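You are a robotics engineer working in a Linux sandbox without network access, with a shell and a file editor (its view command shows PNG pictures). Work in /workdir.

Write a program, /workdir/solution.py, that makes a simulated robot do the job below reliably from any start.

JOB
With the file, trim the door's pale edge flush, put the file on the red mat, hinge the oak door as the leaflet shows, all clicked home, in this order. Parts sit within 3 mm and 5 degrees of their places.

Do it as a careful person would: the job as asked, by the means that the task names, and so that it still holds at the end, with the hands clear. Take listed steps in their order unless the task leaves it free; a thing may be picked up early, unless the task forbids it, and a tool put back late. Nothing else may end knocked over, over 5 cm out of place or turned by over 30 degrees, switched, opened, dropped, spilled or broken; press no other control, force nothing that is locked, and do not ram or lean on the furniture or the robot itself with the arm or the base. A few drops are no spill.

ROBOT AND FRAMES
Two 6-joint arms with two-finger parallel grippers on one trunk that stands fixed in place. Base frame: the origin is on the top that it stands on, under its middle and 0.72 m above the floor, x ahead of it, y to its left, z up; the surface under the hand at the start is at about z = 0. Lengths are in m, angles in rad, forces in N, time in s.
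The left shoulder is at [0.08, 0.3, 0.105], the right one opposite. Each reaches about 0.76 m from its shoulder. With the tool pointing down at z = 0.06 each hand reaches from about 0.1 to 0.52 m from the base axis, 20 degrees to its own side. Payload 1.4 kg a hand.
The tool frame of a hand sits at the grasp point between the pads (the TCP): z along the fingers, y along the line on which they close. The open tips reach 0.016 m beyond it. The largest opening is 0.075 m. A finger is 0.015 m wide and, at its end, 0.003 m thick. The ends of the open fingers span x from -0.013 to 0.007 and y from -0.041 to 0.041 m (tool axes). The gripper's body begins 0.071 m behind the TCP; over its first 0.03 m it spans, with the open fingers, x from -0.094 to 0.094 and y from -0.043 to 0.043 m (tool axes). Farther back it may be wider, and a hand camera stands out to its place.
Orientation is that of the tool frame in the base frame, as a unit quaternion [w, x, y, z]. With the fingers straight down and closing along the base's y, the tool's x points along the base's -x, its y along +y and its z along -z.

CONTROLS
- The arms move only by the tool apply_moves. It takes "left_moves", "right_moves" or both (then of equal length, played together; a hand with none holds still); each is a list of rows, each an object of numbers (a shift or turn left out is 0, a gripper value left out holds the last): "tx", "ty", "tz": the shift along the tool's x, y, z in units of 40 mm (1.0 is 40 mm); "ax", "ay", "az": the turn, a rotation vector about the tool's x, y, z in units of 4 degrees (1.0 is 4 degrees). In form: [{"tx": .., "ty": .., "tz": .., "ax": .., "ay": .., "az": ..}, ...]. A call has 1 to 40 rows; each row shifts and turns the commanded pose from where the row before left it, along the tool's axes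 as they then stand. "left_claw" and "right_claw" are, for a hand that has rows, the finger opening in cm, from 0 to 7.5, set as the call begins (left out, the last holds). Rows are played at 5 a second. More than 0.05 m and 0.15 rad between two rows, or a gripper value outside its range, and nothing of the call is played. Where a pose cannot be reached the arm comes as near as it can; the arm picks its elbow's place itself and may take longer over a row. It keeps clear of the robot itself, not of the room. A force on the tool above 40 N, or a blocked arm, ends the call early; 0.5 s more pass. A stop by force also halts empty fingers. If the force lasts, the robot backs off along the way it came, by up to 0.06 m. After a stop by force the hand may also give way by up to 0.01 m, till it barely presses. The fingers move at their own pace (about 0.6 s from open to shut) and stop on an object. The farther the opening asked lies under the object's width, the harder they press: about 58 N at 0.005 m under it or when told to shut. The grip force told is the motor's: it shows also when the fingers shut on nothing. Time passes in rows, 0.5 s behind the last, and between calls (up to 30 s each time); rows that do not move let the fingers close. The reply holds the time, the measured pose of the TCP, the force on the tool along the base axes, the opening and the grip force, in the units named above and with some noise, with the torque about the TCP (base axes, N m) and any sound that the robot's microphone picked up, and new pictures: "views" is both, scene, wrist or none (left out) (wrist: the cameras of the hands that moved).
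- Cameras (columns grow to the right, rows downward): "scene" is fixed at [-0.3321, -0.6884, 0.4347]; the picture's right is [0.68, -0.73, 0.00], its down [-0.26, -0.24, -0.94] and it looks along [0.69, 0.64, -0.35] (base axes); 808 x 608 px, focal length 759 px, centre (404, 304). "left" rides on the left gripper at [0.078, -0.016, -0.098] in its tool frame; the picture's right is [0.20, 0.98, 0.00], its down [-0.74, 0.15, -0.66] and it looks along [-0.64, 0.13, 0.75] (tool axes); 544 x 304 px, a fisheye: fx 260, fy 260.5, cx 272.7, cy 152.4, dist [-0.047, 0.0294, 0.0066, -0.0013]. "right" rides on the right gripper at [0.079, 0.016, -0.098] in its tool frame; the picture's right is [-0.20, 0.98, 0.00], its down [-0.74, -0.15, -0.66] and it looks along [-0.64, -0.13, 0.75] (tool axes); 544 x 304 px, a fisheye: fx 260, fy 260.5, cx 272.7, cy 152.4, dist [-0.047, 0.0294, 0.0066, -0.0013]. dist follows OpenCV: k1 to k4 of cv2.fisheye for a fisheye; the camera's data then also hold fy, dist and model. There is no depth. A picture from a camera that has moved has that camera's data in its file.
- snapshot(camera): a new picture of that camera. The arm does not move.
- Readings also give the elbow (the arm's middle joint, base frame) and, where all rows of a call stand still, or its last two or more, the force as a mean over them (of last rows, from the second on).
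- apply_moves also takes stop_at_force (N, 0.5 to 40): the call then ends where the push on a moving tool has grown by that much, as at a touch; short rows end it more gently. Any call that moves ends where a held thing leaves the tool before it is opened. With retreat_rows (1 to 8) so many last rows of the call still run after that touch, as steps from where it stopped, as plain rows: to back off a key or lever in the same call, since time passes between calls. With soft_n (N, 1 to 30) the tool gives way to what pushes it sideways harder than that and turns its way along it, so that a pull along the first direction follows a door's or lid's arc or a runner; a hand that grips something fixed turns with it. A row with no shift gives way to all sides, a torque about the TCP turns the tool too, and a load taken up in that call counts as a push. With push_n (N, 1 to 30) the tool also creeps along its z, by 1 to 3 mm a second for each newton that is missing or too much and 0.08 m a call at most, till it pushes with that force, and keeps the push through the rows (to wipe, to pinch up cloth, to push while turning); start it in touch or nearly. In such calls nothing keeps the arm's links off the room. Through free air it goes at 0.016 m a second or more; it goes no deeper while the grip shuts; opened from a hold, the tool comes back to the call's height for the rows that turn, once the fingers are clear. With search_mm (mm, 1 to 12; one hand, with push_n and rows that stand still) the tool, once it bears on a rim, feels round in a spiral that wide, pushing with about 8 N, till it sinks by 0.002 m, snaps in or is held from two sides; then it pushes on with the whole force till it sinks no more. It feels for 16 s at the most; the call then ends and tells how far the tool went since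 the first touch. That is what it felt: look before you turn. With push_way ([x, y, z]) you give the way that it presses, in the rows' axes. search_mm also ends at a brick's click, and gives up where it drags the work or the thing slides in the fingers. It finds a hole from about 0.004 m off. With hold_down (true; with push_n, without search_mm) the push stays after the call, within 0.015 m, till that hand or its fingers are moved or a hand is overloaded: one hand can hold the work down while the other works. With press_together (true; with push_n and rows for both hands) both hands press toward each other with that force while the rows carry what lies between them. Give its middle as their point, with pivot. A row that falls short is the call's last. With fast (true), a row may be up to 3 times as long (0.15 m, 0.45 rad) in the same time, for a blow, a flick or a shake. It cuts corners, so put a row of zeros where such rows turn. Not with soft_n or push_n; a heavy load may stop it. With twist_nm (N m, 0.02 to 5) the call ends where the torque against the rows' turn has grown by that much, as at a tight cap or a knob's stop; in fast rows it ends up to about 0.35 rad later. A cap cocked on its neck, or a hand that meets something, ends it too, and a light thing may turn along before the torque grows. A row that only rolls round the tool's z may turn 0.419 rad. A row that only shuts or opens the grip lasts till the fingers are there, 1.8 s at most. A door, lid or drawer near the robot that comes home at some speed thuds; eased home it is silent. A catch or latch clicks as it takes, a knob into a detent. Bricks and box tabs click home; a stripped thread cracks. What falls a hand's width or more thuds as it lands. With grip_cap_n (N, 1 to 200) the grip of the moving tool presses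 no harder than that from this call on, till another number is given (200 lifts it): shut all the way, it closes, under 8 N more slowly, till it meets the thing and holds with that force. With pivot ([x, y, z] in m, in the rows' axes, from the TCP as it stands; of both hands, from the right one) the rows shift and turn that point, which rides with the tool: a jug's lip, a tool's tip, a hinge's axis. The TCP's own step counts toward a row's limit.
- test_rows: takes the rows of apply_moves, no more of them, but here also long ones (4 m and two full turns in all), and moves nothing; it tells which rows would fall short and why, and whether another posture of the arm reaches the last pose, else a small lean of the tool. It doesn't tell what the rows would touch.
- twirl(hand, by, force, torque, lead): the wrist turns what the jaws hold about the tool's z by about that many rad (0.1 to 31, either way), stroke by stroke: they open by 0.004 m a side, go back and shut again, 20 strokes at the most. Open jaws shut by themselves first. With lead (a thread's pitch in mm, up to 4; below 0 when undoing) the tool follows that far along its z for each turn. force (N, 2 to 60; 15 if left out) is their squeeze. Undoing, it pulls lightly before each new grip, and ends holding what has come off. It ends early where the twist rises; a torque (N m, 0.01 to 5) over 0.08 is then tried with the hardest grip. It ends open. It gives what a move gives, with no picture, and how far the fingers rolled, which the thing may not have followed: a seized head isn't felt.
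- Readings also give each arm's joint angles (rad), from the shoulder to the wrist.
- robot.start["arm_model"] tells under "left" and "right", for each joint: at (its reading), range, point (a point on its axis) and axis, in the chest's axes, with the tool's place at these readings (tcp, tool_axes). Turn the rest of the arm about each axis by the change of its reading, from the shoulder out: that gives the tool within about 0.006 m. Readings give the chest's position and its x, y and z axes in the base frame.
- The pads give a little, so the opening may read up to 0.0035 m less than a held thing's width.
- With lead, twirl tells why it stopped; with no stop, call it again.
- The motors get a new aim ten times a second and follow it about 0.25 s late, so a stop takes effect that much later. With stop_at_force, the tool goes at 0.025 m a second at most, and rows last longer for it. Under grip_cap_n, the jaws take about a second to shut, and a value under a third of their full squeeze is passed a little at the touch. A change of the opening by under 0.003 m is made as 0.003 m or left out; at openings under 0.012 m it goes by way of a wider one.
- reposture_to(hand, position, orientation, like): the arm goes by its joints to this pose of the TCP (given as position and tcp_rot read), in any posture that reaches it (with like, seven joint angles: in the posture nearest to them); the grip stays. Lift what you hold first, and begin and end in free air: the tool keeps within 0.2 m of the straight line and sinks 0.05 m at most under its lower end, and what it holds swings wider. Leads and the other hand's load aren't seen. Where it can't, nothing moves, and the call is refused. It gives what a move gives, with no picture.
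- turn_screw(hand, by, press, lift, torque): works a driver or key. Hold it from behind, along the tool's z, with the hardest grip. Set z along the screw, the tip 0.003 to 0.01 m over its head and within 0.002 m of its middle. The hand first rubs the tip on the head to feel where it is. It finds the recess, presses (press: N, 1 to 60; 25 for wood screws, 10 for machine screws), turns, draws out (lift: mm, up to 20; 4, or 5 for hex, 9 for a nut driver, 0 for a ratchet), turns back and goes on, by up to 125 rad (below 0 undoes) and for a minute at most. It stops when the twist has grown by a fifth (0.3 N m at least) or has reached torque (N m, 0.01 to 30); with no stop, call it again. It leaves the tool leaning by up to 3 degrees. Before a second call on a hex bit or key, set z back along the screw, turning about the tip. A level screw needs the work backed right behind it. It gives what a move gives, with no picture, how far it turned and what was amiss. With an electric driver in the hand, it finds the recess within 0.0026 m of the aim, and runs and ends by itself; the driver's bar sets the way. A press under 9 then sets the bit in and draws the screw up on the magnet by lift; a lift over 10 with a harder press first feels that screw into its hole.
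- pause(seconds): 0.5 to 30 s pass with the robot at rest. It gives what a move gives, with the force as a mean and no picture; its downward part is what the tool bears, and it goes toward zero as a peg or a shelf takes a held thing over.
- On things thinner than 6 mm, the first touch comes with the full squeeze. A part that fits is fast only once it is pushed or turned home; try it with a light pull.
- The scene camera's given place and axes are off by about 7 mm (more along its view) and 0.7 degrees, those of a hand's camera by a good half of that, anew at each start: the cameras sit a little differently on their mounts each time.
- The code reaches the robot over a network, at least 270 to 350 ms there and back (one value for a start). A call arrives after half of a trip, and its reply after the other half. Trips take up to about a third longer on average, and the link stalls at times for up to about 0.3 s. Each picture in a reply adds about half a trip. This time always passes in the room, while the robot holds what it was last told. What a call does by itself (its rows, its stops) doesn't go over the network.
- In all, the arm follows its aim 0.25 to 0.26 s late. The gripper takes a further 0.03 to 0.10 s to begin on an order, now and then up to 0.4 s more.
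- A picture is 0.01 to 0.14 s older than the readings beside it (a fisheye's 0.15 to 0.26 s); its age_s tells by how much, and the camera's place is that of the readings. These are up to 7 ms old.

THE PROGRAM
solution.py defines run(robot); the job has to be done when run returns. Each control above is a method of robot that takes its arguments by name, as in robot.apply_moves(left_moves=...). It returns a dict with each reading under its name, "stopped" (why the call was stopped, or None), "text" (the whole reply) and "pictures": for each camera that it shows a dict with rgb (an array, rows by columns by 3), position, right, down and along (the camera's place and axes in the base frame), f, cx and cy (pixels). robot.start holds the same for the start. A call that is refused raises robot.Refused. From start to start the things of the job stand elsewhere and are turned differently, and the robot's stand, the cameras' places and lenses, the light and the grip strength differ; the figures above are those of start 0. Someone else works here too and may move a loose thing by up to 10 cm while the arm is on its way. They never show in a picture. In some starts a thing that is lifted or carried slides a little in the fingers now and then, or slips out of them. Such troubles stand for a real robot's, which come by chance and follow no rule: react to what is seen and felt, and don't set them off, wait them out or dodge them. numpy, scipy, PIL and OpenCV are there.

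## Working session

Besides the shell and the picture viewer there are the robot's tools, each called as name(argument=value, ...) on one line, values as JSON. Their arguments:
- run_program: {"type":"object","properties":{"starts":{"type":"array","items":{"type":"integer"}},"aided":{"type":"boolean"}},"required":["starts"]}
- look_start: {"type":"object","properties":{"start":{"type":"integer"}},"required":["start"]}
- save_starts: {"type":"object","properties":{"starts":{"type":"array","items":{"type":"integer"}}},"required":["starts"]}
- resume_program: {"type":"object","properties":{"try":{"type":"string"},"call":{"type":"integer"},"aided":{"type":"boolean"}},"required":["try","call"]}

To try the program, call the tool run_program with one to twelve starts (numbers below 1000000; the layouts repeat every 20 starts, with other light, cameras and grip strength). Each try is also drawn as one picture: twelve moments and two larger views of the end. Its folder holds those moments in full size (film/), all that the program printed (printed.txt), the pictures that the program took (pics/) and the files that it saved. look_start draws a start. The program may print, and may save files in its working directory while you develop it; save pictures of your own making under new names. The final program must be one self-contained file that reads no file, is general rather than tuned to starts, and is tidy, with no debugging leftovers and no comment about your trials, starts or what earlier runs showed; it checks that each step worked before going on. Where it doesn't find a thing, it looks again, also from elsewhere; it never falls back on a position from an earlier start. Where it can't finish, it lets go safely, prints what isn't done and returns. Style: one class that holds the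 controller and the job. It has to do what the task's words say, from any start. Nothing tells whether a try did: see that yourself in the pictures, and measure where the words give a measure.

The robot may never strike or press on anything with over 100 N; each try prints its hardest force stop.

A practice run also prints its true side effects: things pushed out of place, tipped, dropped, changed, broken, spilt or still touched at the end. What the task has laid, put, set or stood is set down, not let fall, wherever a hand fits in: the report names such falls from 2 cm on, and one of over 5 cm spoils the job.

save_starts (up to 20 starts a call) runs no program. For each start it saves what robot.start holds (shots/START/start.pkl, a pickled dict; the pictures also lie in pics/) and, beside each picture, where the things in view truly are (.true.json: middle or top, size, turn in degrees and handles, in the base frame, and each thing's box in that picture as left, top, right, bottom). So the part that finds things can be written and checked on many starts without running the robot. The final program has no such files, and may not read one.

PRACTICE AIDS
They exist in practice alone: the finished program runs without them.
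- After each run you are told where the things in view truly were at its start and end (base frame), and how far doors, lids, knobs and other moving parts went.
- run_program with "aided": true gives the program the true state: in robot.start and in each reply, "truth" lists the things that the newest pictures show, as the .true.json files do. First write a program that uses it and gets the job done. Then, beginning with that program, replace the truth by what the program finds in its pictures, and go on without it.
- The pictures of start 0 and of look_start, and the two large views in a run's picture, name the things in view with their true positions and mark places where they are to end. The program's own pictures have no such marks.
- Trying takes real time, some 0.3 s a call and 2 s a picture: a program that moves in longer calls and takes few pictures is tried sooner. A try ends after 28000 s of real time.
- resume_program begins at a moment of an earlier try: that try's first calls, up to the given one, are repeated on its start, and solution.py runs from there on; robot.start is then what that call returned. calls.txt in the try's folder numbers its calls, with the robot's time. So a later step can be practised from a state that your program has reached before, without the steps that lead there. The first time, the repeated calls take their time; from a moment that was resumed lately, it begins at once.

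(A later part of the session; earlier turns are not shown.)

```bash
cd /workdir; sed -n 1,175p runs/027_start26/trace.txt | cut -c1-190
```

```text
2    look v1 agree 0.91 twist [5.3, 21.7, -0.8]
7    look v5 agree 0.88 twist [7.0, -1.5, 0.0]
20 v16 examine hinge [-119, 234, 17] t0 h0 share 0.29 err [0.5, -0.7, -0.0] t0 y-90.0
22 v18 examine hinge [-119, 335, 18] t0 h0 share 0.28 err [-0.1, -0.3, 0.5] t0 y-90.0
24 v20 examine pin [1, 254, 17] t0 h148 share 0.25 err [0.5, -0.6, -1.0] t0 y-90.0
26 v22 examine pin [0, 344, 17] t0 h-154 share 0.27 err [0.5, -0.6, -1.0] t0 y-90.0
28 v24 examine pin [0, 300, 17] t0 h163 share 0.26 err [0.4, -0.4, -1.0] t0 y-90.0
30 v26 examine pin [-138, 219, 25] t90 h92 share 0.07 err [-138.0, 9.7, 8.5] t0 y-90.0
32 v28 examine pin [0, 210, 17] t0 h117 share 0.23 err [0.1, -0.2, -0.8] t0 y-90.0
34 v30 examine cover [74, 285, 19] t0 h-180 share 0.51 err [-0.8, -0.1, 0.5] t0 y-90.0
36 v32 examine cover [74, 235, 19] t0 h-180 share 0.53 err [-0.6, -0.4, 0.5] t0 y-90.0
checkpoint trim call 36
40 v35 examine file [8, -303, 29] t2 h28 share 0.71 err [-60.9, -34.6, 2.8] t1 y30.0
41 v36 hover file [-3, -304, 29] t1 h32 share 0.17 err [-68.7, -40.4, 2.8] t1 y30.0 moved [-10.7, -0.7, 0.0, -0.0, 0.0, 4.4]
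46  shut miss [1.8, 0.8, 0.5, 0.0, -0.5, 0.1] w 0.0225
47    stretch [-0.14 -0.09] 30.0 2.126
48 v37  in hand [0.0, 0.0, 0.0] share 0.00 agree 0.83 [-129, -119, 63] t3 h30 err [-68.9, -39.3, -3.1] t3 y30.0
49 v38  in hand [0.0, 0.0, 0.0] share 0.00 agree 0.84 [-129, -119, 66] t3 h30 err [-69.3, -39.5, -3.1] t4 y29.0
50 v39  in hand [0.0, 0.0, 0.0] share 0.00 agree 0.82 [-128, -116, 70] t4 h30 err [-69.1, -38.8, -5.1] t4 y29.0
53    stroked [0.8, -1.7, 0.7, -0.5, -0.0, -0.2] F [0.4, 1.0, 5.2] w 0.0225
55    stroked [1.4, -1.1, 0.9, -0.4, -0.1, -0.0] F [-0.2, 2.1, 6.0] w 0.0225
57    stroked [1.6, -2.0, 0.4, -0.7, 0.1, -0.2] F [-1.3, 1.0, 4.3] w 0.0225
58    stretch [-0.1  -0.04] 50.0 1.766
59 v40  in hand [0.0, 0.0, 0.0] share -5.00 agree 0.89 [-141, -68, 73] t8 h50 err [-51.1, -60.5, -11.0] t8 y50.0
60 v41  in hand [0.0, 0.0, 0.0] share -5.00 agree 0.88 [-140, -65, 70] t4 h50 err [-50.8, -60.9, -4.5] t4 y50.0
63    stroked [4.1, 2.3, 2.5, 0.2, -0.6, -0.3] F [0.4, 2.0, 7.2] w 0.0225
65    stroked [4.0, 2.9, 2.3, 0.2, -0.8, 0.0] F [-0.4, 1.9, 6.8] w 0.0225
67    stroked [3.7, 1.7, 2.1, 0.0, -0.6, 0.2] F [-1.0, 1.9, 6.1] w 0.0225
68    stretch [-0.05  0.01] 50.0 1.956
69 v42  in hand [0.0, 0.0, 0.0] share -11.00 agree 0.84 [-140, -22, 74] t9 h50 err [-50.9, -59.9, -6.0] t6 y50.0
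70 v43  in hand [0.0, 0.0, 0.0] share -11.00 agree 0.81 [-140, -20, 69] t4 h50 err [-51.1, -60.8, 0.2] t1 y50.0
71 v44  in hand [0.0, 0.0, 0.0] share -12.00 agree 0.95 [2, -301, 41] t1 h30 err [-68.3, -40.0, 4.9] t3 y30.0
72 v45  in hand [0.0, 0.0, 0.0] share -13.00 agree 0.96 [2, -301, 41] t1 h30 err [-69.0, -40.0, 5.0] t3 y30.0
73 v46  in hand [0.0, 0.0, 0.0] share -15.00 agree 0.98 [2, -302, 42] t1 h30 err [-68.8, -40.2, 4.9] t3 y30.0
80 v48 examine file [10, -298, 29] t2 h30 share 0.69 err [-58.5, -33.8, 2.8] t1 y30.0
81 v49 hover file [-1, -303, 29] t2 h31 share 0.19 err [-68.4, -40.7, 2.8] t1 y30.0 moved [-11.2, -4.6, 0.0, 0.0, -0.0, 1.9]
83  shut miss [0.1, 0.3, 0.4, 0.0, 0.2, 0.1] w 0.0225
84    stretch [-0.05  0.01] 50.0 0.9
85 v50  in hand [0.0, 0.0, 0.0] share 1.00 agree 0.77 [-144, -27, 64] t1 h50 err [-52.5, -61.8, -1.8] t3 y49.0
86 v51  in hand [0.0, 0.0, 0.0] share 1.00 agree 0.84 [-141, -24, 65] t3 h50 err [-52.3, -60.1, -4.5] t4 y49.0
87 v52  in hand [0.0, 0.0, 0.0] share 1.00 agree 0.84 [-140, -21, 72] t4 h50 err [-52.1, -60.9, -6.3] t6 y49.0
90    stroked [2.1, 2.6, 2.5, 0.1, -0.8, -0.0] F [-1.0, 1.8, 6.0] w 0.0225
92    stroked [2.5, 1.5, 2.3, -0.0, -0.5, -0.0] F [-1.6, -0.4, 6.3] w 0.0225
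94    stroked [3.8, 1.3, 2.3, 0.0, -0.6, -0.3] F [-1.3, 1.2, 6.1] w 0.0225
95    stretch [-0.01  0.05] 50.0 0.96
96 v53  in hand [0.0, 0.0, 0.0] share -2.00 agree 0.87 [-140, 25, 74] t7 h50 err [-51.4, -60.3, -9.0] t6 y50.0
97 v54  in hand [0.0, 0.0, 0.0] share -2.00 agree 0.87 [-140, 24, 70] t4 h50 err [-52.2, -60.3, -4.6] t3 y50.0
100    stroked [1.4, 2.3, 2.6, 0.1, -0.3, -0.0] F [-0.7, 0.9, 5.2] w 0.0225
102    stroked [1.1, 1.8, 2.3, -0.0, -0.2, 0.0] F [-1.3, -0.2, 6.8] w 0.0225
104    stroked [1.4, 2.1, 2.3, -0.2, -0.3, -0.1] F [-0.8, 1.6, 5.4] w 0.0225
105    stretch [0.04 0.1 ] 50.0 0.831
106 v55  in hand [0.0, 0.0, 0.0] share -3.00 agree 0.88 [-141, 70, 71] t5 h50 err [-52.0, -61.2, -5.3] t4 y50.0
109    stroked [1.3, 1.4, 2.5, -0.3, -0.4, -0.2] F [-0.4, 1.2, 5.7] w 0.0225
111    stroked [2.5, 0.8, 2.3, -0.5, -0.3, -0.3] F [-0.2, 2.2, 5.3] w 0.0225
113    stroked [1.6, 0.4, 2.2, -0.9, -0.2, -0.3] F [-0.8, 1.2, 5.1] w 0.0225
114    stretch [0.09 0.14] 50.0 0.819
115 v56  in hand [0.0, 0.0, 0.0] share -2.00 agree 0.86 [-140, 116, 74] t3 h50 err [-51.5, -60.8, -3.7] t3 y50.0
116 v57  in hand [0.0, 0.0, 0.0] share -2.00 agree 0.85 [-140, 115, 69] t3 h50 err [-51.9, -60.6, -3.0] t4 y50.0
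119    stroked [-30.4, 18.9, -9.7, 1.5, 3.9, 4.6] F [-5.1, 5.5, 0.0] w 0.0225
121    stroked [-30.4, 18.3, -9.9, 1.5, 4.0, 4.9] F [-4.6, 6.4, 1.0] w 0.0225
123    stroked [-30.2, 19.1, -9.9, 1.4, 4.2, 4.7] F [-5.0, 6.5, 1.3] w 0.0225
125 v58  in hand [0.0, 0.0, 0.0] share -7.00 agree 0.88 [-6, -301, 39] t4 h29 err [-69.7, -38.9, -2.8] t2 y29.0
126 v59  in hand [0.0, 0.0, 0.0] share -7.00 agree 0.94 [-1, -300, 36] t1 h31 err [-68.2, -40.1, 3.7] t3 y31.0
127 v60  in hand [0.0, 0.0, 0.0] share -7.00 agree 0.95 [-1, -304, 41] t2 h30 err [-68.9, -38.9, 5.1] t3 y30.0
135 ridges [0, 0, 0, 1, 3, 3, 4, 4, 7, 6, 6, 4, 3, 0, 1, 0, 1, 2, 0, 1, 1, 1, 0, 0, 1, 2, 34, 38, 36]
138 v64 examine file [11, -301, 29] t2 h29 share 0.68 err [-60.1, -33.9, 2.8] t1 y30.0
139 v65 hover file [0, -304, 29] t2 h32 share 0.17 err [-69.4, -40.4, 2.8] t1 y30.0 moved [-11.0, -3.5, 0.0, -0.0, -0.0, 2.6]
144  shut miss [0.4, 0.7, 0.6, 0.3, -0.1, -0.3] w 0.0225
145    stretch [0.09 0.14] 50.0 1.828
146 v66  in hand [0.0, 0.0, 0.0] share -6.00 agree 0.79 [-144, 111, 66] t9 h51 err [-51.2, -61.0, -5.3] t4 y50.0
147 v67  in hand [0.0, 0.0, 0.0] share -6.00 agree 0.86 [-139, 111, 63] t3 h50 err [-52.5, -60.7, 2.1] t2 y50.0
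148 v68  in hand [0.0, 0.0, 0.0] share -6.00 agree 0.86 [-140, 114, 69] t3 h50 err [-52.4, -60.5, 2.6] t1 y50.0
151    stroked [-28.5, 21.1, -7.6, 2.5, 3.6, 4.4] F [-4.5, 5.6, 1.7] w 0.0223
153    stroked [-28.2, 21.4, -7.8, 2.5, 3.8, 4.4] F [-4.0, 5.7, 1.1] w 0.0223
155    stroked [-27.8, 20.0, -8.2, 2.5, 3.7, 4.1] F [-5.3, 4.9, 1.5] w 0.0223
157 v69  in hand [0.0, 0.0, 0.0] share -14.00 agree 0.93 [-5, -304, 44] t7 h29 err [-70.0, -39.4, -1.9] t2 y30.0
158 v70  in hand [0.0, 0.0, 0.0] share -15.00 agree 0.99 [3, -301, 42] t1 h30 err [-69.8, -39.2, 5.4] t3 y30.0
159 v71  in hand [0.0, 0.0, 0.0] share -17.00 agree 0.97 [2, -303, 42] t1 h30 err [-69.7, -39.2, 5.5] t4 y30.0
167 ridges [0, 0, 0, 1, 3, 3, 4, 4, 8, 6, 6, 3, 2, 1, 2, 1, 2, 1, 1, 0, 1, 2, 0, 0, 2, 3, 32, 39, 34]
170 v75 examine file [13, -300, 29] t2 h29 share 0.65 err [-58.9, -34.2, 2.9] t1 y30.0
171 v76 hover file [0, -304, 29] t2 h31 share 0.19 err [-69.5, -40.8, 2.9] t1 y30.0 moved [-12.1, -4.1, 0.0, 0.0, 0.0, 2.1]
175  shut miss [0.2, -0.4, 0.4, 0.1, -0.0, -0.2] w 0.0225
176    stretch [0.09 0.14] 50.0 0.96
177 v77  in hand [0.0, 0.0, 0.0] share -3.00 agree 0.82 [-144, 110, 63] t5 h51 err [-51.8, -61.1, -4.5] t3 y50.0
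178 v78  in hand [0.0, 0.0, 0.0] share -3.00 agree 0.84 [-139, 111, 66] t3 h50 err [-52.5, -60.0, -1.1] t2 y50.0
179 v79  in hand [0.0, 0.0, 0.0] share -3.00 agree 0.85 [-140, 114, 67] t3 h50 err [-52.1, -60.4, -0.8] t1 y50.0
182    stroked [-27.9, 22.0, -5.0, 2.5, 3.3, 4.3] F [-5.0, 5.4, 2.2] w 0.0223
184    stroked [-28.2, 21.6, -5.0, 2.4, 3.7, 4.4] F [-2.5, 6.5, 1.2] w 0.0223
186    stroked [-27.9, 20.0, -5.2, 2.2, 3.7, 4.0] F [-3.9, 4.9, 1.8] w 0.0223
188 v80  in hand [0.0, 0.0, 0.0] share -7.00 agree 0.91 [-7, -302, 40] t3 h30 err [-70.1, -39.4, 4.1] t3 y30.0
189 v81  in hand [0.0, 0.0, 0.0] share -9.00 agree 0.93 [0, -301, 42] t2 h30 err [-70.2, -39.3, 5.6] t3 y30.0
190 v82  in hand [0.0, 0.0, 0.0] share -10.00 agree 0.96 [2, -302, 43] t1 h30 err [-69.2, -39.5, 6.1] t4 y30.0
197 ridges [0, 0, 0, 2, 1, 4, 5, 4, 8, 6, 5, 3, 3, 2, 2, 3, 1, 3, 0, 0, 0, 0, 0, 0, 2, 2, 28, 34, 29]
199 v86 examine file [12, -299, 29] t2 h29 share 0.66 err [-59.0, -32.8, 2.8] t1 y30.0
200 v87 hover file [0, -303, 29] t2 h31 share 0.18 err [-69.5, -39.6, 2.8] t1 y30.0 moved [-12.1, -4.1, 0.0, 0.0, -0.0, 2.3]
205  shut miss [0.8, 0.9, 0.2, 0.1, -0.1, -0.1] w 0.0225
206    stretch [0.09 0.14] 50.0 2.144
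207 v88  in hand [0.0, 0.0, 0.0] share -2.00 agree 0.83 [-145, 110, 66] t5 h51 err [-50.5, -60.8, -4.3] t3 y50.0
208 v89  in hand [0.0, 0.0, 0.0] share -2.00 agree 0.83 [-140, 111, 64] t3 h50 err [-52.3, -60.3, -2.7] t2 y49.0
209 v90  in hand [0.0, 0.0, 0.0] share -2.00 agree 0.84 [-140, 116, 70] t4 h50 err [-52.2, -59.9, -3.5] t2 y49.0
212    stroked [-29.1, 20.7, -6.4, 2.0, 3.6, 4.6] F [-4.0, 5.9, 1.0] w 0.0225
214    stroked [-28.8, 21.2, -6.8, 2.2, 3.8, 4.5] F [-4.5, 4.7, 0.9] w 0.0225
216    stroked [-28.3, 20.6, -6.9, 1.7, 3.8, 4.3] F [-4.0, 4.5, 1.2] w 0.0225
218 v91  in hand [0.0, 0.0, 0.0] share -3.00 agree 0.86 [-6, -299, 37] t2 h30 err [-70.4, -39.3, 0.7] t1 y30.0
219 v92  in hand [0.0, 0.0, 0.0] share -3.00 agree 0.91 [-3, -302, 36] t2 h30 err [-70.3, -39.6, 3.1] t3 y31.0
220 v93  in hand [0.0, 0.0, 0.0] share -3.00 agree 0.93 [1, -305, 41] t1 h30 err [-70.0, -39.2, 3.5] t3 y30.0
228 ridges [0, 0, 0, 2, 3, 4, 6, 4, 8, 7, 5, 4, 3, 1, 2, 1, 1, 2, 0, 0, 0, 1, 0, 0, 2, 2, 4, 2, 2]
231 v97 examine file [11, -300, 29] t2 h30 share 0.69 err [-60.2, -34.2, 2.8] t1 y30.0
checkpoint hinge call 231
checkpoint p231 call 231
231 PLAN hinge [-119, 234, 17] t0 h0 c 3.4 left g 1 y0 p24 s0 -> [28, -85, 50] t0 h0 y-0 p24 s0 final
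233 v98 hover hinge [-119, 235, 17] t0 h0 share 0.19 err [0.0, 0.1, -0.0] t0 y-90.0 moved [-0.5, 1.0, 0.0, 0.0, 0.0, -0.2]
236  shut miss [-0.1, 0.5, 0.3, -0.1, -0.4, -0.0] w 0.0155
238 v99  in hand [0.9, -0.3, -1.8] share 0.22 agree 0.88 [25, -84, 63] t2 h-0 err [-2.8, 0.9, 1.3] t3 y-90.0
239 v100  in hand [-0.0, -0.0, -0.1] share 0.16 agree 0.85 [29, -87, 78] t1 h-0 err [-4.3, -0.3, 2.3] t3 y-90.0
240 v101  in hand [-0.0, 0.1, -0.2] share 0.18 agree 0.88 [27, -82, 63] t1 h0 err [-3.3, 0.1, 1.6] t1 y-90.0
242    shake [3.7, -0.7, 2.6, 0.0, -1.1, -0.1] F [0.7, -0.8, 8.0] w 0.0155
244    shake [0.1, -4.6, -7.6, -0.1, 0.2, -0.2] F [-1.6, 1.9, 2.4] w 0.0155
245    shake [-1.9, -3.2, 2.3, -0.7, 0.1, -0.2] F [-1.1, 0.0, 7.4] w 0.0155
247 v102  in hand [-0.3, -0.6, 0.4] share 0.15 agree 0.90 [27, -86, 60] t2 h0 err [-1.3, 0.2, 0.9] t2 y-90.0
248 v103  in hand [-0.1, -0.1, -0.0] share 0.12 agree 0.90 [26, -85, 70] t0 h0 err [-1.3, 0.4, 1.1] t0 y-90.0
250    shake [0.5, -1.0, -7.2, 0.3, 0.0, 0.3] F [1.2, -1.0, 3.7] w 0.0155
251    shake [-1.1, -2.1, 2.5, -0.6, -0.3, 0.0] F [-0.5, 0.0, 4.7] w 0.0155
253 v104  in hand [-0.0, -0.2, 0.0] share 0.13 agree 0.91 [23, -84, 66] t1 h0 err [-1.3, 0.4, 2.1] t1 y-90.0
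254 v105  in hand [0.1, -0.0, 0.1] share 0.13 agree 0.90 [26, -86, 73] t1 h0 err [-2.0, 0.7, 0.9] t0 y-90.0
255 v106  in hand [-0.1, -0.1, 0.0] share 0.14 agree 0.87 [25, -86, 68] t0 h-0 err [-1.4, 0.4, 1.3] t0 y-91.0
257    shake [1.5, -1.1, -6.9, 0.3, 0.2, 0.2] F [2.0, -1.9, 3.8] w 0.0155
258    shake [-0.9, -1.8, 2.9, -0.3, -0.2, -0.3] F [-1.6, 0.2, 3.8] w 0.0155
260 v107  in hand [-0.0, -0.0, 0.0] share 0.16 agree 0.92 [28, -83, 64] t1 h0 err [-1.2, 0.2, 1.8] t1 y-90.0
261 v108  in hand [0.1, 0.0, 0.1] share 0.14 agree 0.92 [29, -85, 71] t0 h0 err [-1.8, -0.1, 1.3] t0 y-90.0
262 v109  in hand [-0.0, 0.0, -0.0] share 0.14 agree 0.90 [28, -86, 67] t0 h0 err [-1.5, 0.3, 1.2] t0 y-90.0
264    shake [0.0, -1.2, -7.4, 0.2, 0.3, 0.2] F [0.2, 0.0, 2.9] w 0.0155
265    shake [0.4, -1.2, 2.7, -0.3, -0.4, -0.0] F [0.4, -0.5, 5.8] w 0.0155
267 v110  in hand [-0.1, 0.1, 0.0] share 0.16 agree 0.90 [25, -84, 68] t1 h-0 err [-1.9, -0.3, 1.4] t1 y-91.0
269    shake [-2.0, 1.8, 1.4, 0.2, 0.2, -0.2] F [-1.4, 1.7, 4.5] w 0.0155
271    shake [-1.6, -1.7, -8.3, 0.1, 0.7, 0.1] F [1.4, -2.2, 4.5] w 0.0155
272    shake [0.7, -2.3, 1.7, -0.7, -0.4, 0.0] F [-0.9, 0.3, 4.0] w 0.0155
277 v112 examine hinge [28, -85, 50] t0 h-0 share 0.26 err [-1.4, 0.7, -0.7] t0 y-90.0
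checkpoint p277 call 277
277 PLAN hinge [28, -85, 50] t0 h-0 c 0.7 right g 0 y-0 p16 s-0 -> [28, -85, 50] t0 h0 y-0 p16 s0 final
279 v113 hover hinge [29, -85, 50] t0 h-0 share 0.24 err [-0.3, 1.0, -0.7] t0 y-90.0 moved [1.1, 0.2, 0.0, -0.0, -0.0, 0.0]
284  shut miss [2.4, 0.1, 3.4, 0.4, -0.3, -0.1] w 0.0154
286 v114  in hand [0.6, 0.3, 0.2] share 0.18 agree 0.86 [27, -87, 65] t1 h-0 err [0.1, 1.1, -0.2] t1 y-90.0
287 v115  in hand [0.1, -0.2, 0.2] share 0.17 agree 0.90 [27, -85, 66] t0 h0 err [0.2, 1.6, -0.7] t0 y-90.0
289    shake [1.6, 0.5, -9.0, -0.5, 0.1, -0.3] F [0.7, 0.1, 3.1] w 0.0154
290    shake [1.2, 1.5, 0.4, 0.2, -0.4, -0.1] F [0.1, -0.1, 5.5] w 0.0154
checkpoint p293 call 293
293 PLAN hinge [-119, 335, 18] t0 h0 c 0.7 left g 0 y0 p4 s0 -> [28, 85, 50] t0 h0 y-0 p4 s0 final
295 v116 hover hinge [-120, 335, 18] t0 h0 share 0.20 err [-0.3, -0.4, 0.5] t0 y-90.0 moved [-0.3, -0.1, -0.0, 0.0, 0.0, 0.1]
299  shut miss [0.5, 0.0, 1.3, 0.0, -0.2, -0.3] w 0.0155
301 v117  in hand [-0.7, -1.5, 1.0] share 0.20 agree 0.92 [27, 86, 73] t1 h-0 err [-1.9, -0.3, 1.3] t0 y-90.0
302 v118  in hand [0.1, -0.1, 0.0] share 0.19 agree 0.93 [27, 87, 65] t1 h0 err [-2.2, -0.3, 1.2] t1 y-90.0
303 v119  in hand [0.1, -0.1, 0.1] share 0.20 agree 0.92 [26, 85, 68] t0 h-0 err [-2.3, -0.4, 1.5] t1 y-90.0
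305    shake [0.0, -0.8, -7.4, 0.2, 0.4, 0.1] F [-1.9, -0.5, 1.8] w 0.0155
306    shake [-0.4, -1.3, 2.0, -0.2, -0.0, 0.1] F [-0.7, -0.2, 6.1] w 0.0155
308 v120  in hand [0.0, -0.3, 0.2] share 0.18 agree 0.93 [27, 85, 70] t0 h0 err [-1.6, 0.4, 1.2] t0 y-90.0
310    shake [1.3, -0.3, -7.5, 0.2, 0.2, 0.2] F [-0.7, 0.2, 1.9] w 0.0155
311    shake [0.0, -0.6, 2.5, -0.2, -0.1, -0.0] F [-0.2, -0.4, 6.0] w 0.0155
313 v121  in hand [0.1, -0.2, 0.3] share 0.19 agree 0.87 [31, 88, 69] t0 h0 err [-0.7, 0.4, 0.5] t0 y-90.0
315    shake [-0.9, 1.9, 1.3, 0.5, -0.0, 0.0] F [0.9, -0.4, 7.9] w 0.0155
317    shake [-0.8, -1.3, -8.8, 0.2, 0.6, -0.2] F [-0.7, 0.5, 1.5] w 0.0155
318    shake [1.5, -1.4, 1.1, -0.3, -0.5, 0.0] F [0.1, -0.2, 6.8] w 0.0155
checkpoint p321 call 321
321 PLAN pin [0, 210, 17] t0 h117 c 1.0 left g 1 y-18 p20 s0 -> [18, -109, 53] t0 h-60 y-60 p20 s0 final
322 v122 hover pin [1, 210, 17] t0 h-18 share 0.21 err [0.8, -0.2, -0.8] t0 y-90.0 moved [0.6, 0.0, 0.0, 0.0, 0.0, 0.0]
324  shut miss [0.2, 0.1, -0.4, -0.1, 0.4, -0.2] w 0.0111
326 v123  in hand [-0.2, -0.1, 1.1] share -0.13 agree 0.90 [16, -109, 70] t2 h-60 err [-0.9, 1.8, -0.2] t0 y-132.0
326    yaw -0.085 1.5
328    shake [-0.7, -1.2, -4.1, -0.0, 0.3, -0.3] F [-0.9, 0.5, 3.5] w 0.0111
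329    shake [-0.4, -1.7, -0.4, -0.4, 0.1, -0.2] F [1.2, -1.3, 7.3] w 0.0111
330    push 9 [-0.0, -2.1, 7.3, -0.5, 0.1, -0.2] F [1.0, -0.9, 8.1] w 0.0111
331    push 13 [0.5, -3.2, 7.2, -0.6, -0.1, -0.2] F [0.0, 0.7, 11.1] w 0.0111
332    push 17 [0.9, -3.8, 7.2, -0.5, 0.0, -0.2] F [1.7, -0.8, 16.1] w 0.0111
333 !!  heard: snap
333    push 21 [1.0, -3.9, 4.3, -0.2, 0.3, -0.3] F [-0.6, 0.5, 17.5] w 0.0111
```

```bash
cd /workdir; sed -n 176,290p runs/027_start26/trace.txt | cut -c1-190; echo; grep -n "checkpoint hinge" runs/027_start27/trace.txt; ls runs/027_start26 | head -30 | tr '\n' ' '
```

```text
checkpoint p336 call 336
336 PLAN pin [1, 254, 17] t0 h148 c 0.9 left g 1 y-2 p12 s0 -> [18, -61, 53] t0 h-45 y-45 p12 s0 final
337 v124 hover pin [0, 255, 17] t0 h-2 share 0.39 err [0.4, -0.2, -1.0] t0 y-90.0 moved [-0.2, 0.5, 0.0, 0.0, 0.0, 0.0]
340  shut miss [-0.3, -0.3, -0.2, -0.1, 0.3, -0.1] w 0.0113
342 v125  in hand [-0.6, -0.3, 1.5] share -0.15 agree 0.93 [17, -62, 72] t2 h-45 err [-1.0, 0.5, -0.3] t1 y-132.0
342    yaw -0.085 0.0
344    shake [0.7, -0.3, -3.3, 0.2, -0.0, -0.1] F [-0.1, -0.2, 4.3] w 0.0111
345    shake [0.4, -0.5, -2.1, -0.0, -0.1, -0.2] F [-1.7, 0.5, 3.4] w 0.0111
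346    push 9 [0.7, -0.7, 6.2, -0.0, -0.2, -0.1] F [-0.1, -0.7, 7.4] w 0.0111
347    push 13 [1.4, -1.2, 5.8, -0.2, -0.4, -0.2] F [0.5, -0.3, 13.4] w 0.0111
348    push 17 [1.5, -1.6, 5.7, -0.2, -0.3, -0.2] F [-0.7, 0.5, 14.7] w 0.0111
349 !!  heard: snap
349    push 21 [2.1, -2.4, 2.6, 0.0, -0.0, -0.3] F [-0.2, -1.2, 18.4] w 0.0111
checkpoint p352 call 352
352 PLAN pin [0, 344, 17] t0 h-154 c 0.7 left g 1 y11 p8 s-0 -> [18, 61, 53] t0 h-15 y-15 p8 s0 final
353 v126 hover pin [0, 345, 17] t0 h11 share 0.45 err [0.4, -0.4, -1.0] t0 y-90.0 moved [-0.1, 0.2, 0.0, 0.0, 0.0, 0.0]
358  shut miss [0.1, 0.0, -0.5, -0.0, -0.1, 0.0] w 0.0113
360 v127  in hand [-0.5, -0.0, 0.0] share -0.10 agree 0.92 [18, 60, 73] t0 h-15 err [-0.3, 0.2, -1.8] t0 y-116.0
360    yaw 0.085 0.5
362    shake [0.7, -0.8, -3.4, -0.0, -0.0, -0.1] F [-0.5, -0.3, 4.7] w 0.0113
363    shake [0.5, -1.6, -2.2, -0.3, 0.1, -0.2] F [0.6, -1.5, 4.0] w 0.0113
364    push 9 [0.8, -1.5, 5.5, -0.3, -0.0, 0.0] F [0.4, 0.0, 6.7] w 0.0113
365    push 13 [1.1, -2.2, 5.3, -0.3, -0.1, -0.0] F [0.6, -0.3, 10.6] w 0.0113
366    push 17 [1.7, -2.7, 4.7, -0.2, -0.1, -0.1] F [-0.5, 0.8, 15.6] w 0.0113
367 !!  heard: snap
367    push 21 [1.9, -3.1, 1.5, -0.1, 0.1, -0.1] F [-0.5, 0.5, 18.4] w 0.0113
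checkpoint p370 call 370
370 PLAN pin [0, 300, 17] t0 h163 c 0.7 left g 0 y-2 p-0 s0 -> [18, 109, 53] t0 h-30 y-30 p0 s0 final
371 v128 hover pin [0, 300, 17] t0 h-2 share 0.39 err [0.3, -0.4, -1.0] t0 y-90.0 moved [-0.1, 0.0, 0.0, 0.0, 0.0, 0.0]
374  shut miss [-0.3, 0.8, -0.0, -0.1, 0.2, -0.1] w 0.0113
376 v129  in hand [2.7, 1.2, -7.3] share 0.16 agree 0.92 [15, 109, 76] t8 h-30 err [-3.4, 2.0, -2.3] t1 y-117.0
377 v130  in hand [1.2, 1.3, 0.4] share 0.12 agree 0.92 [19, 110, 74] t1 h-30 err [-4.6, 2.8, -3.0] t6 y-117.0
377    yaw 0.085 0.5
379    shake [0.3, 0.6, -1.9, 0.3, 0.1, 0.1] F [1.0, -0.5, 7.5] w 0.0113
381    shake [-1.4, 1.7, -5.1, 0.9, 0.8, -0.1] F [-1.1, 1.1, 3.3] w 0.0113
382    shake [-1.9, 0.5, -2.4, 0.7, 0.5, -0.1] F [0.5, 0.7, 4.9] w 0.0113
383    push 9 [-2.2, 0.7, 3.5, 0.5, 0.2, -0.0] F [0.3, -1.2, 9.0] w 0.0113
384    push 13 [-2.6, 1.0, 3.1, 0.6, 0.3, -0.0] F [1.0, -0.3, 14.0] w 0.0113
385    push 17 [-2.9, 1.3, 3.0, 0.4, 0.0, -0.2] F [0.1, 0.0, 16.5] w 0.0113
386    push 21 [-3.2, 1.4, 3.1, 0.4, 0.1, -0.1] F [-1.1, 0.1, 20.0] w 0.0113
387    push 25 [-3.6, 1.7, 3.0, 0.4, 0.2, -0.4] F [-1.4, -0.1, 24.0] w 0.0113
389 v131  in hand [-0.3, -0.4, 5.3] share 0.09 agree 0.55 [13, 118, 74] t7 h-29 err [-3.8, 2.4, -3.1] t9 y-116.0
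390 v132  in hand [-3.9, -3.8, 2.7] share 0.27 agree 0.56 [17, 114, 76] t5 h-30 err [-0.1, 0.3, 0.1] t9 y-117.0
391 v133  in hand [-1.2, 1.7, 0.9] share 0.26 agree 0.57 [18, 114, 73] t2 h-30 err [0.6, 0.1, -2.2] t5 y-117.0
391    yaw 0.085 6.0
393    shake [1.7, 6.5, 6.7, 1.5, -1.0, -0.1] F [0.8, 6.9, 13.2] w 0.0113
395    shake [3.2, 9.3, 6.8, 2.3, -1.4, -0.3] F [-0.9, 6.7, 11.7] w 0.0113
397    shake [4.3, 11.9, 6.8, 2.9, -1.5, -0.2] F [1.0, 7.2, 12.4] w 0.0115
399 v134  in hand [-1.8, 0.4, -6.6] share -0.05 agree 0.51 [24, 81, 67] t12 h-30 err [2.6, -1.8, -2.0] t4 y-117.0
400 v135  in hand [-0.0, -2.4, -6.7] share 0.02 agree 0.55 [21, 96, 71] t9 h-30 err [0.9, -0.3, 0.7] t2 y-116.0
401 v136  in hand [-1.0, -0.7, -6.5] share 0.07 agree 0.58 [19, 105, 70] t7 h-30 err [1.5, -0.4, -0.9] t3 y-116.0
401    yaw 0.085 16.0
403    shake [5.9, -1.3, 4.6, -0.6, -1.9, 0.0] F [3.0, -3.3, 10.3] w 0.0113
405    shake [6.5, -0.9, 4.9, -0.4, -2.3, -0.0] F [3.2, -2.1, 10.7] w 0.0113
407    shake [-11.7, 21.7, 1.4, 5.2, 2.8, -0.5] F [1.3, 0.2, 7.8] w 0.0113
409 !!  left hand out of reach, approached as far as the arm can: row 1 (row 1: joint 4 at its end (1 is at the shoulder); short by 0.014 m and 0.052 rad)
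410 v137  in hand [0.4, -0.6, 0.8] share 0.34 agree 0.59 [-93, 96, 70] t3 h-0 err [1.1, -0.7, -0.8] t4 y-86.0
411 v138  in hand [-0.0, -0.1, 0.1] share 0.31 agree 0.55 [-92, 92, 70] t1 h-0 err [0.8, -0.0, -0.6] t2 y-86.0
412 v139  in hand [0.2, -0.3, -1.4] share 0.30 agree 0.58 [-91, 90, 73] t1 h0 err [0.3, -0.2, -0.2] t2 y-86.0
418    look v140 agree 0.36 twist [-0.1, -1.2, -0.2]
419 v141 examine pin [-80, 87, 61] t119 h-176 share 0.04 err [-10.1, -0.8, -0.1] t94 y-97.0
420    look v142 agree 0.39 twist [0.3, -0.1, 0.0]
423    look v145 agree 0.37 twist [0.0, -1.4, -0.1]
424 v146 examine pin [-69, 87, 64] t90 h-7 share 0.42 err [-1.1, -0.9, 2.4] t94 y-97.0
checkpoint p424 call 424
424 PLAN pin [-69, 87, 64] t90 h-7 c 5.5 left g 0 y-7 p2 s-0 -> [-45, 385, 24] t90 h75 y120 p2 s-0 stage
425 v147 hover pin [-69, 88, 64] t90 h173 share 0.32 err [-1.3, -0.1, 2.4] t94 y-97.0 moved [-0.1, 0.8, 0.0, 0.0, 0.0, 0.0]
430  shut miss [0.6, -0.6, 0.1, -0.3, -0.1, 0.0] w 0.0115
432 v148  in hand [0.5, -2.9, -1.4] share 0.24 agree 0.97 [-46, 386, 39] t89 h120 err [2.5, -1.5, 3.3] t94 y28.0
433 v149  in hand [-1.3, -2.0, -1.3] share 0.23 agree 1.00 [-46, 386, 39] t89 h117 err [1.4, -0.7, 5.8] t95 y28.0
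440 v151 examine pin [-46, 385, 25] t90 h-59 share 0.45 err [0.2, 0.0, 1.1] t91 y29.0
checkpoint p440 call 440
440 PLAN pin [-46, 385, 25] t90 h-59 c 2.8 left g 1 y121 p-50 s-0 -> [18, 109, 53] t0 h-30 y-30 p40 s0 final
441 v152 hover pin [-46, 385, 25] t90 h121 share 0.35 err [0.1, -0.0, 1.1] t91 y29.0 moved [-0.0, -0.1, 0.0, 0.0, -0.0, 0.0]
442 !! stopped in row 4 (left hand): the force on the tool passed its limit at 40 N (the readings are from after the stop); the commanded pose is now the measured one
447 v154 examine pin [-46, 385, 25] t90 h-59 share 0.44 err [0.1, -0.0, 0.9] t91 y29.0
checkpoint p447 call 447
447 PLAN pin [-46, 385, 25] t90 h-59 c 3.6 left g 1 y-59 p42 s0 -> [18, 109, 53] t0 h75 y75 p-48 s0 final
449 v155 hover pin [-47, 386, 25] t90 h-59 share 0.05 err [-0.1, 1.5, 0.9] t91 y29.0 moved [-0.1, 1.5, 0.0, 0.0, -0.0, 0.0]
451 v157 examine pin [-47, 385, 25] t90 h-59 share 0.43 err [-0.1, 0.0, 1.5] t91 y29.0
checkpoint p451 call 451
451 PLAN pin [-47, 385, 25] t90 h-59 c 3.6 left g 1 y-59 p42 s0 -> [18, 109, 53] t0 h75 y75 p-48 s0 final
453 v158 hover pin [-47, 387, 25] t90 h-59 share 0.05 err [-0.6, 2.5, 1.5] t91 y29.0 moved [-0.5, 2.5, 0.0, -0.0, -0.0, 0.0]
455 v160 examine pin [-47, 385, 25] t90 h-58 share 0.44 err [0.0, 0.2, 1.0] t91 y29.0
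checkpoint p455 call 455
455 PLAN pin [-47, 385, 25] t90 h-58 c 3.5 left g 1 y-58 p42 s0 -> [18, 109, 53] t0 h75 y75 p-48 s0 final
457 v161 hover pin [-47, 386, 25] t90 h-58 share 0.06 err [-0.0, 1.5, 1.0] t91 y29.0 moved [-0.0, 1.3, 0.0, -0.0, -0.0, 0.0]
459 v163 examine pin [-46, 385, 25] t90 h-59 share 0.40 err [0.2, 0.1, 0.8] t91 y29.0
checkpoint p459 call 459
459 PLAN pin [-46, 385, 25] t90 h-59 c 3.6 left g 1 y-59 p42 s0 -> [18, 109, 53] t0 h75 y75 p-48 s0 final
461 v164 hover pin [-46, 386, 25] t90 h-59 share 0.07 err [0.1, 1.3, 0.8] t91 y29.0 moved [-0.1, 1.2, 0.0, 0.0, 0.0, 0.0]
463 v166 examine pin [-47, 385, 25] t90 h-59 share 0.41 err [-0.0, 0.1, 1.0] t91 y29.0
checkpoint p463 call 463
463 PLAN pin [-47, 385, 25] t90 h-59 c 3.6 left g 1 y-59 p42 s0 -> [18, 109, 53] t0 h75 y75 p-48 s0 final
465 v167 hover pin [-47, 387, 25] t90 h-59 share 0.07 err [-0.2, 1.6, 1.0] t91 y29.0 moved [-0.2, 1.5, 0.0, -0.0, -0.0, 0.0]
467 v169 examine pin [-47, 385, 25] t90 h-58 share 0.41 err [0.1, 0.1, 0.8] t91 y29.0
checkpoint p467 call 467
467 PLAN pin [-47, 385, 25] t90 h-58 c 3.6 left g 1 y-58 p42 s0 -> [18, 109, 53] t0 h75 y75 p-48 s0 final
469 v170 hover pin [-47, 386, 25] t90 h-58 share 0.09 err [0.1, 1.2, 0.8] t91 y29.0 moved [-0.0, 1.1, 0.0, 0.0, 0.0, 0.0]
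474  shut miss [-0.0, -0.4, -0.0, -0.0, -0.2, -0.3] w 0.0115
477 v171  in hand [-0.3, -0.7, 0.9] share 0.15 agree 0.55 [19, 109, 73] t1 h76 err [0.5, -1.0, -1.8] t2 y177.0
477    yaw 0.085 -3.5
479    shake [1.0, -2.9, 11.0, -2.1, 0.7, 0.8] F [-1.9, 1.3, 12.7] w 0.0115
480    shake [2.0, -6.4, 11.0, -2.5, 0.5, 0.7] F [0.2, 1.4, 13.1] w 0.0115
481    shake [3.5, -7.8, 11.1, -2.7, 0.1, 0.7] F [-0.2, -0.6, 12.1] w 0.0113
483 v172  in hand [-0.1, -0.0, 0.2] share 0.17 agree 0.55 [22, 108, 75] t1 h76 err [1.9, -1.2, 0.7] t1 y177.0
484 v173  in hand [0.0, -0.1, 0.1] share 0.19 agree 0.47 [21, 107, 75] t2 h75 err [1.0, -1.8, 1.3] t2 y177.0
485 v174  in hand [0.0, -0.1, -0.0] share 0.19 agree 0.52 [21, 108, 73] t1 h75 err [0.8, 0.1, -1.5] t3 y177.0
485    yaw 0.085 0.5
487    shake [4.6, -3.6, 10.5, -2.3, -0.4, 1.1] F [3.0, 2.3, 17.1] w 0.0113
488    shake [6.9, -6.2, 10.7, -2.7, -0.8, 1.0] F [2.9, 1.1, 16.2] w 0.0113
489    shake [9.3, -9.0, 11.3, -3.4, -1.4, 0.9] F [3.1, -1.0, 15.2] w 0.0113
491 v175  in hand [0.0, -0.0, -0.2] share 0.17 agree 0.46 [12, 106, 72] t2 h75 err [0.3, 0.3, -1.6] t2 y176.0
492 v176  in hand [-0.0, -0.0, -0.0] share 0.17 agree 0.53 [13, 107, 75] t1 h75 err [1.0, 0.5, 0.5] t1 y176.0
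493 v177  in hand [-0.0, 0.1, -0.1] share 0.17 agree 0.56 [13, 107, 74] t1 h75 err [1.3, 1.2, -0.1] t1 y176.0

113:checkpoint hinge call 248
calls.txt ck_hinge.pkl ck_p231.pkl ck_p277.pkl ck_p293.pkl ck_p321.pkl ck_p336.pkl ck_p352.pkl ck_p370.pkl ck_p424.pkl ck_p440.pkl ck_p447.pkl ck_p451.pkl ck_p455.pkl ck_p459.pkl ck_p463.pkl ck_p467.pkl ck_p509.pkl ck_p513.pkl ck_p517.pkl ck_p521.pkl ck_trim.pkl film film.png log.pkl pics printed.txt solution.py trace.txt v001.pkl 
```

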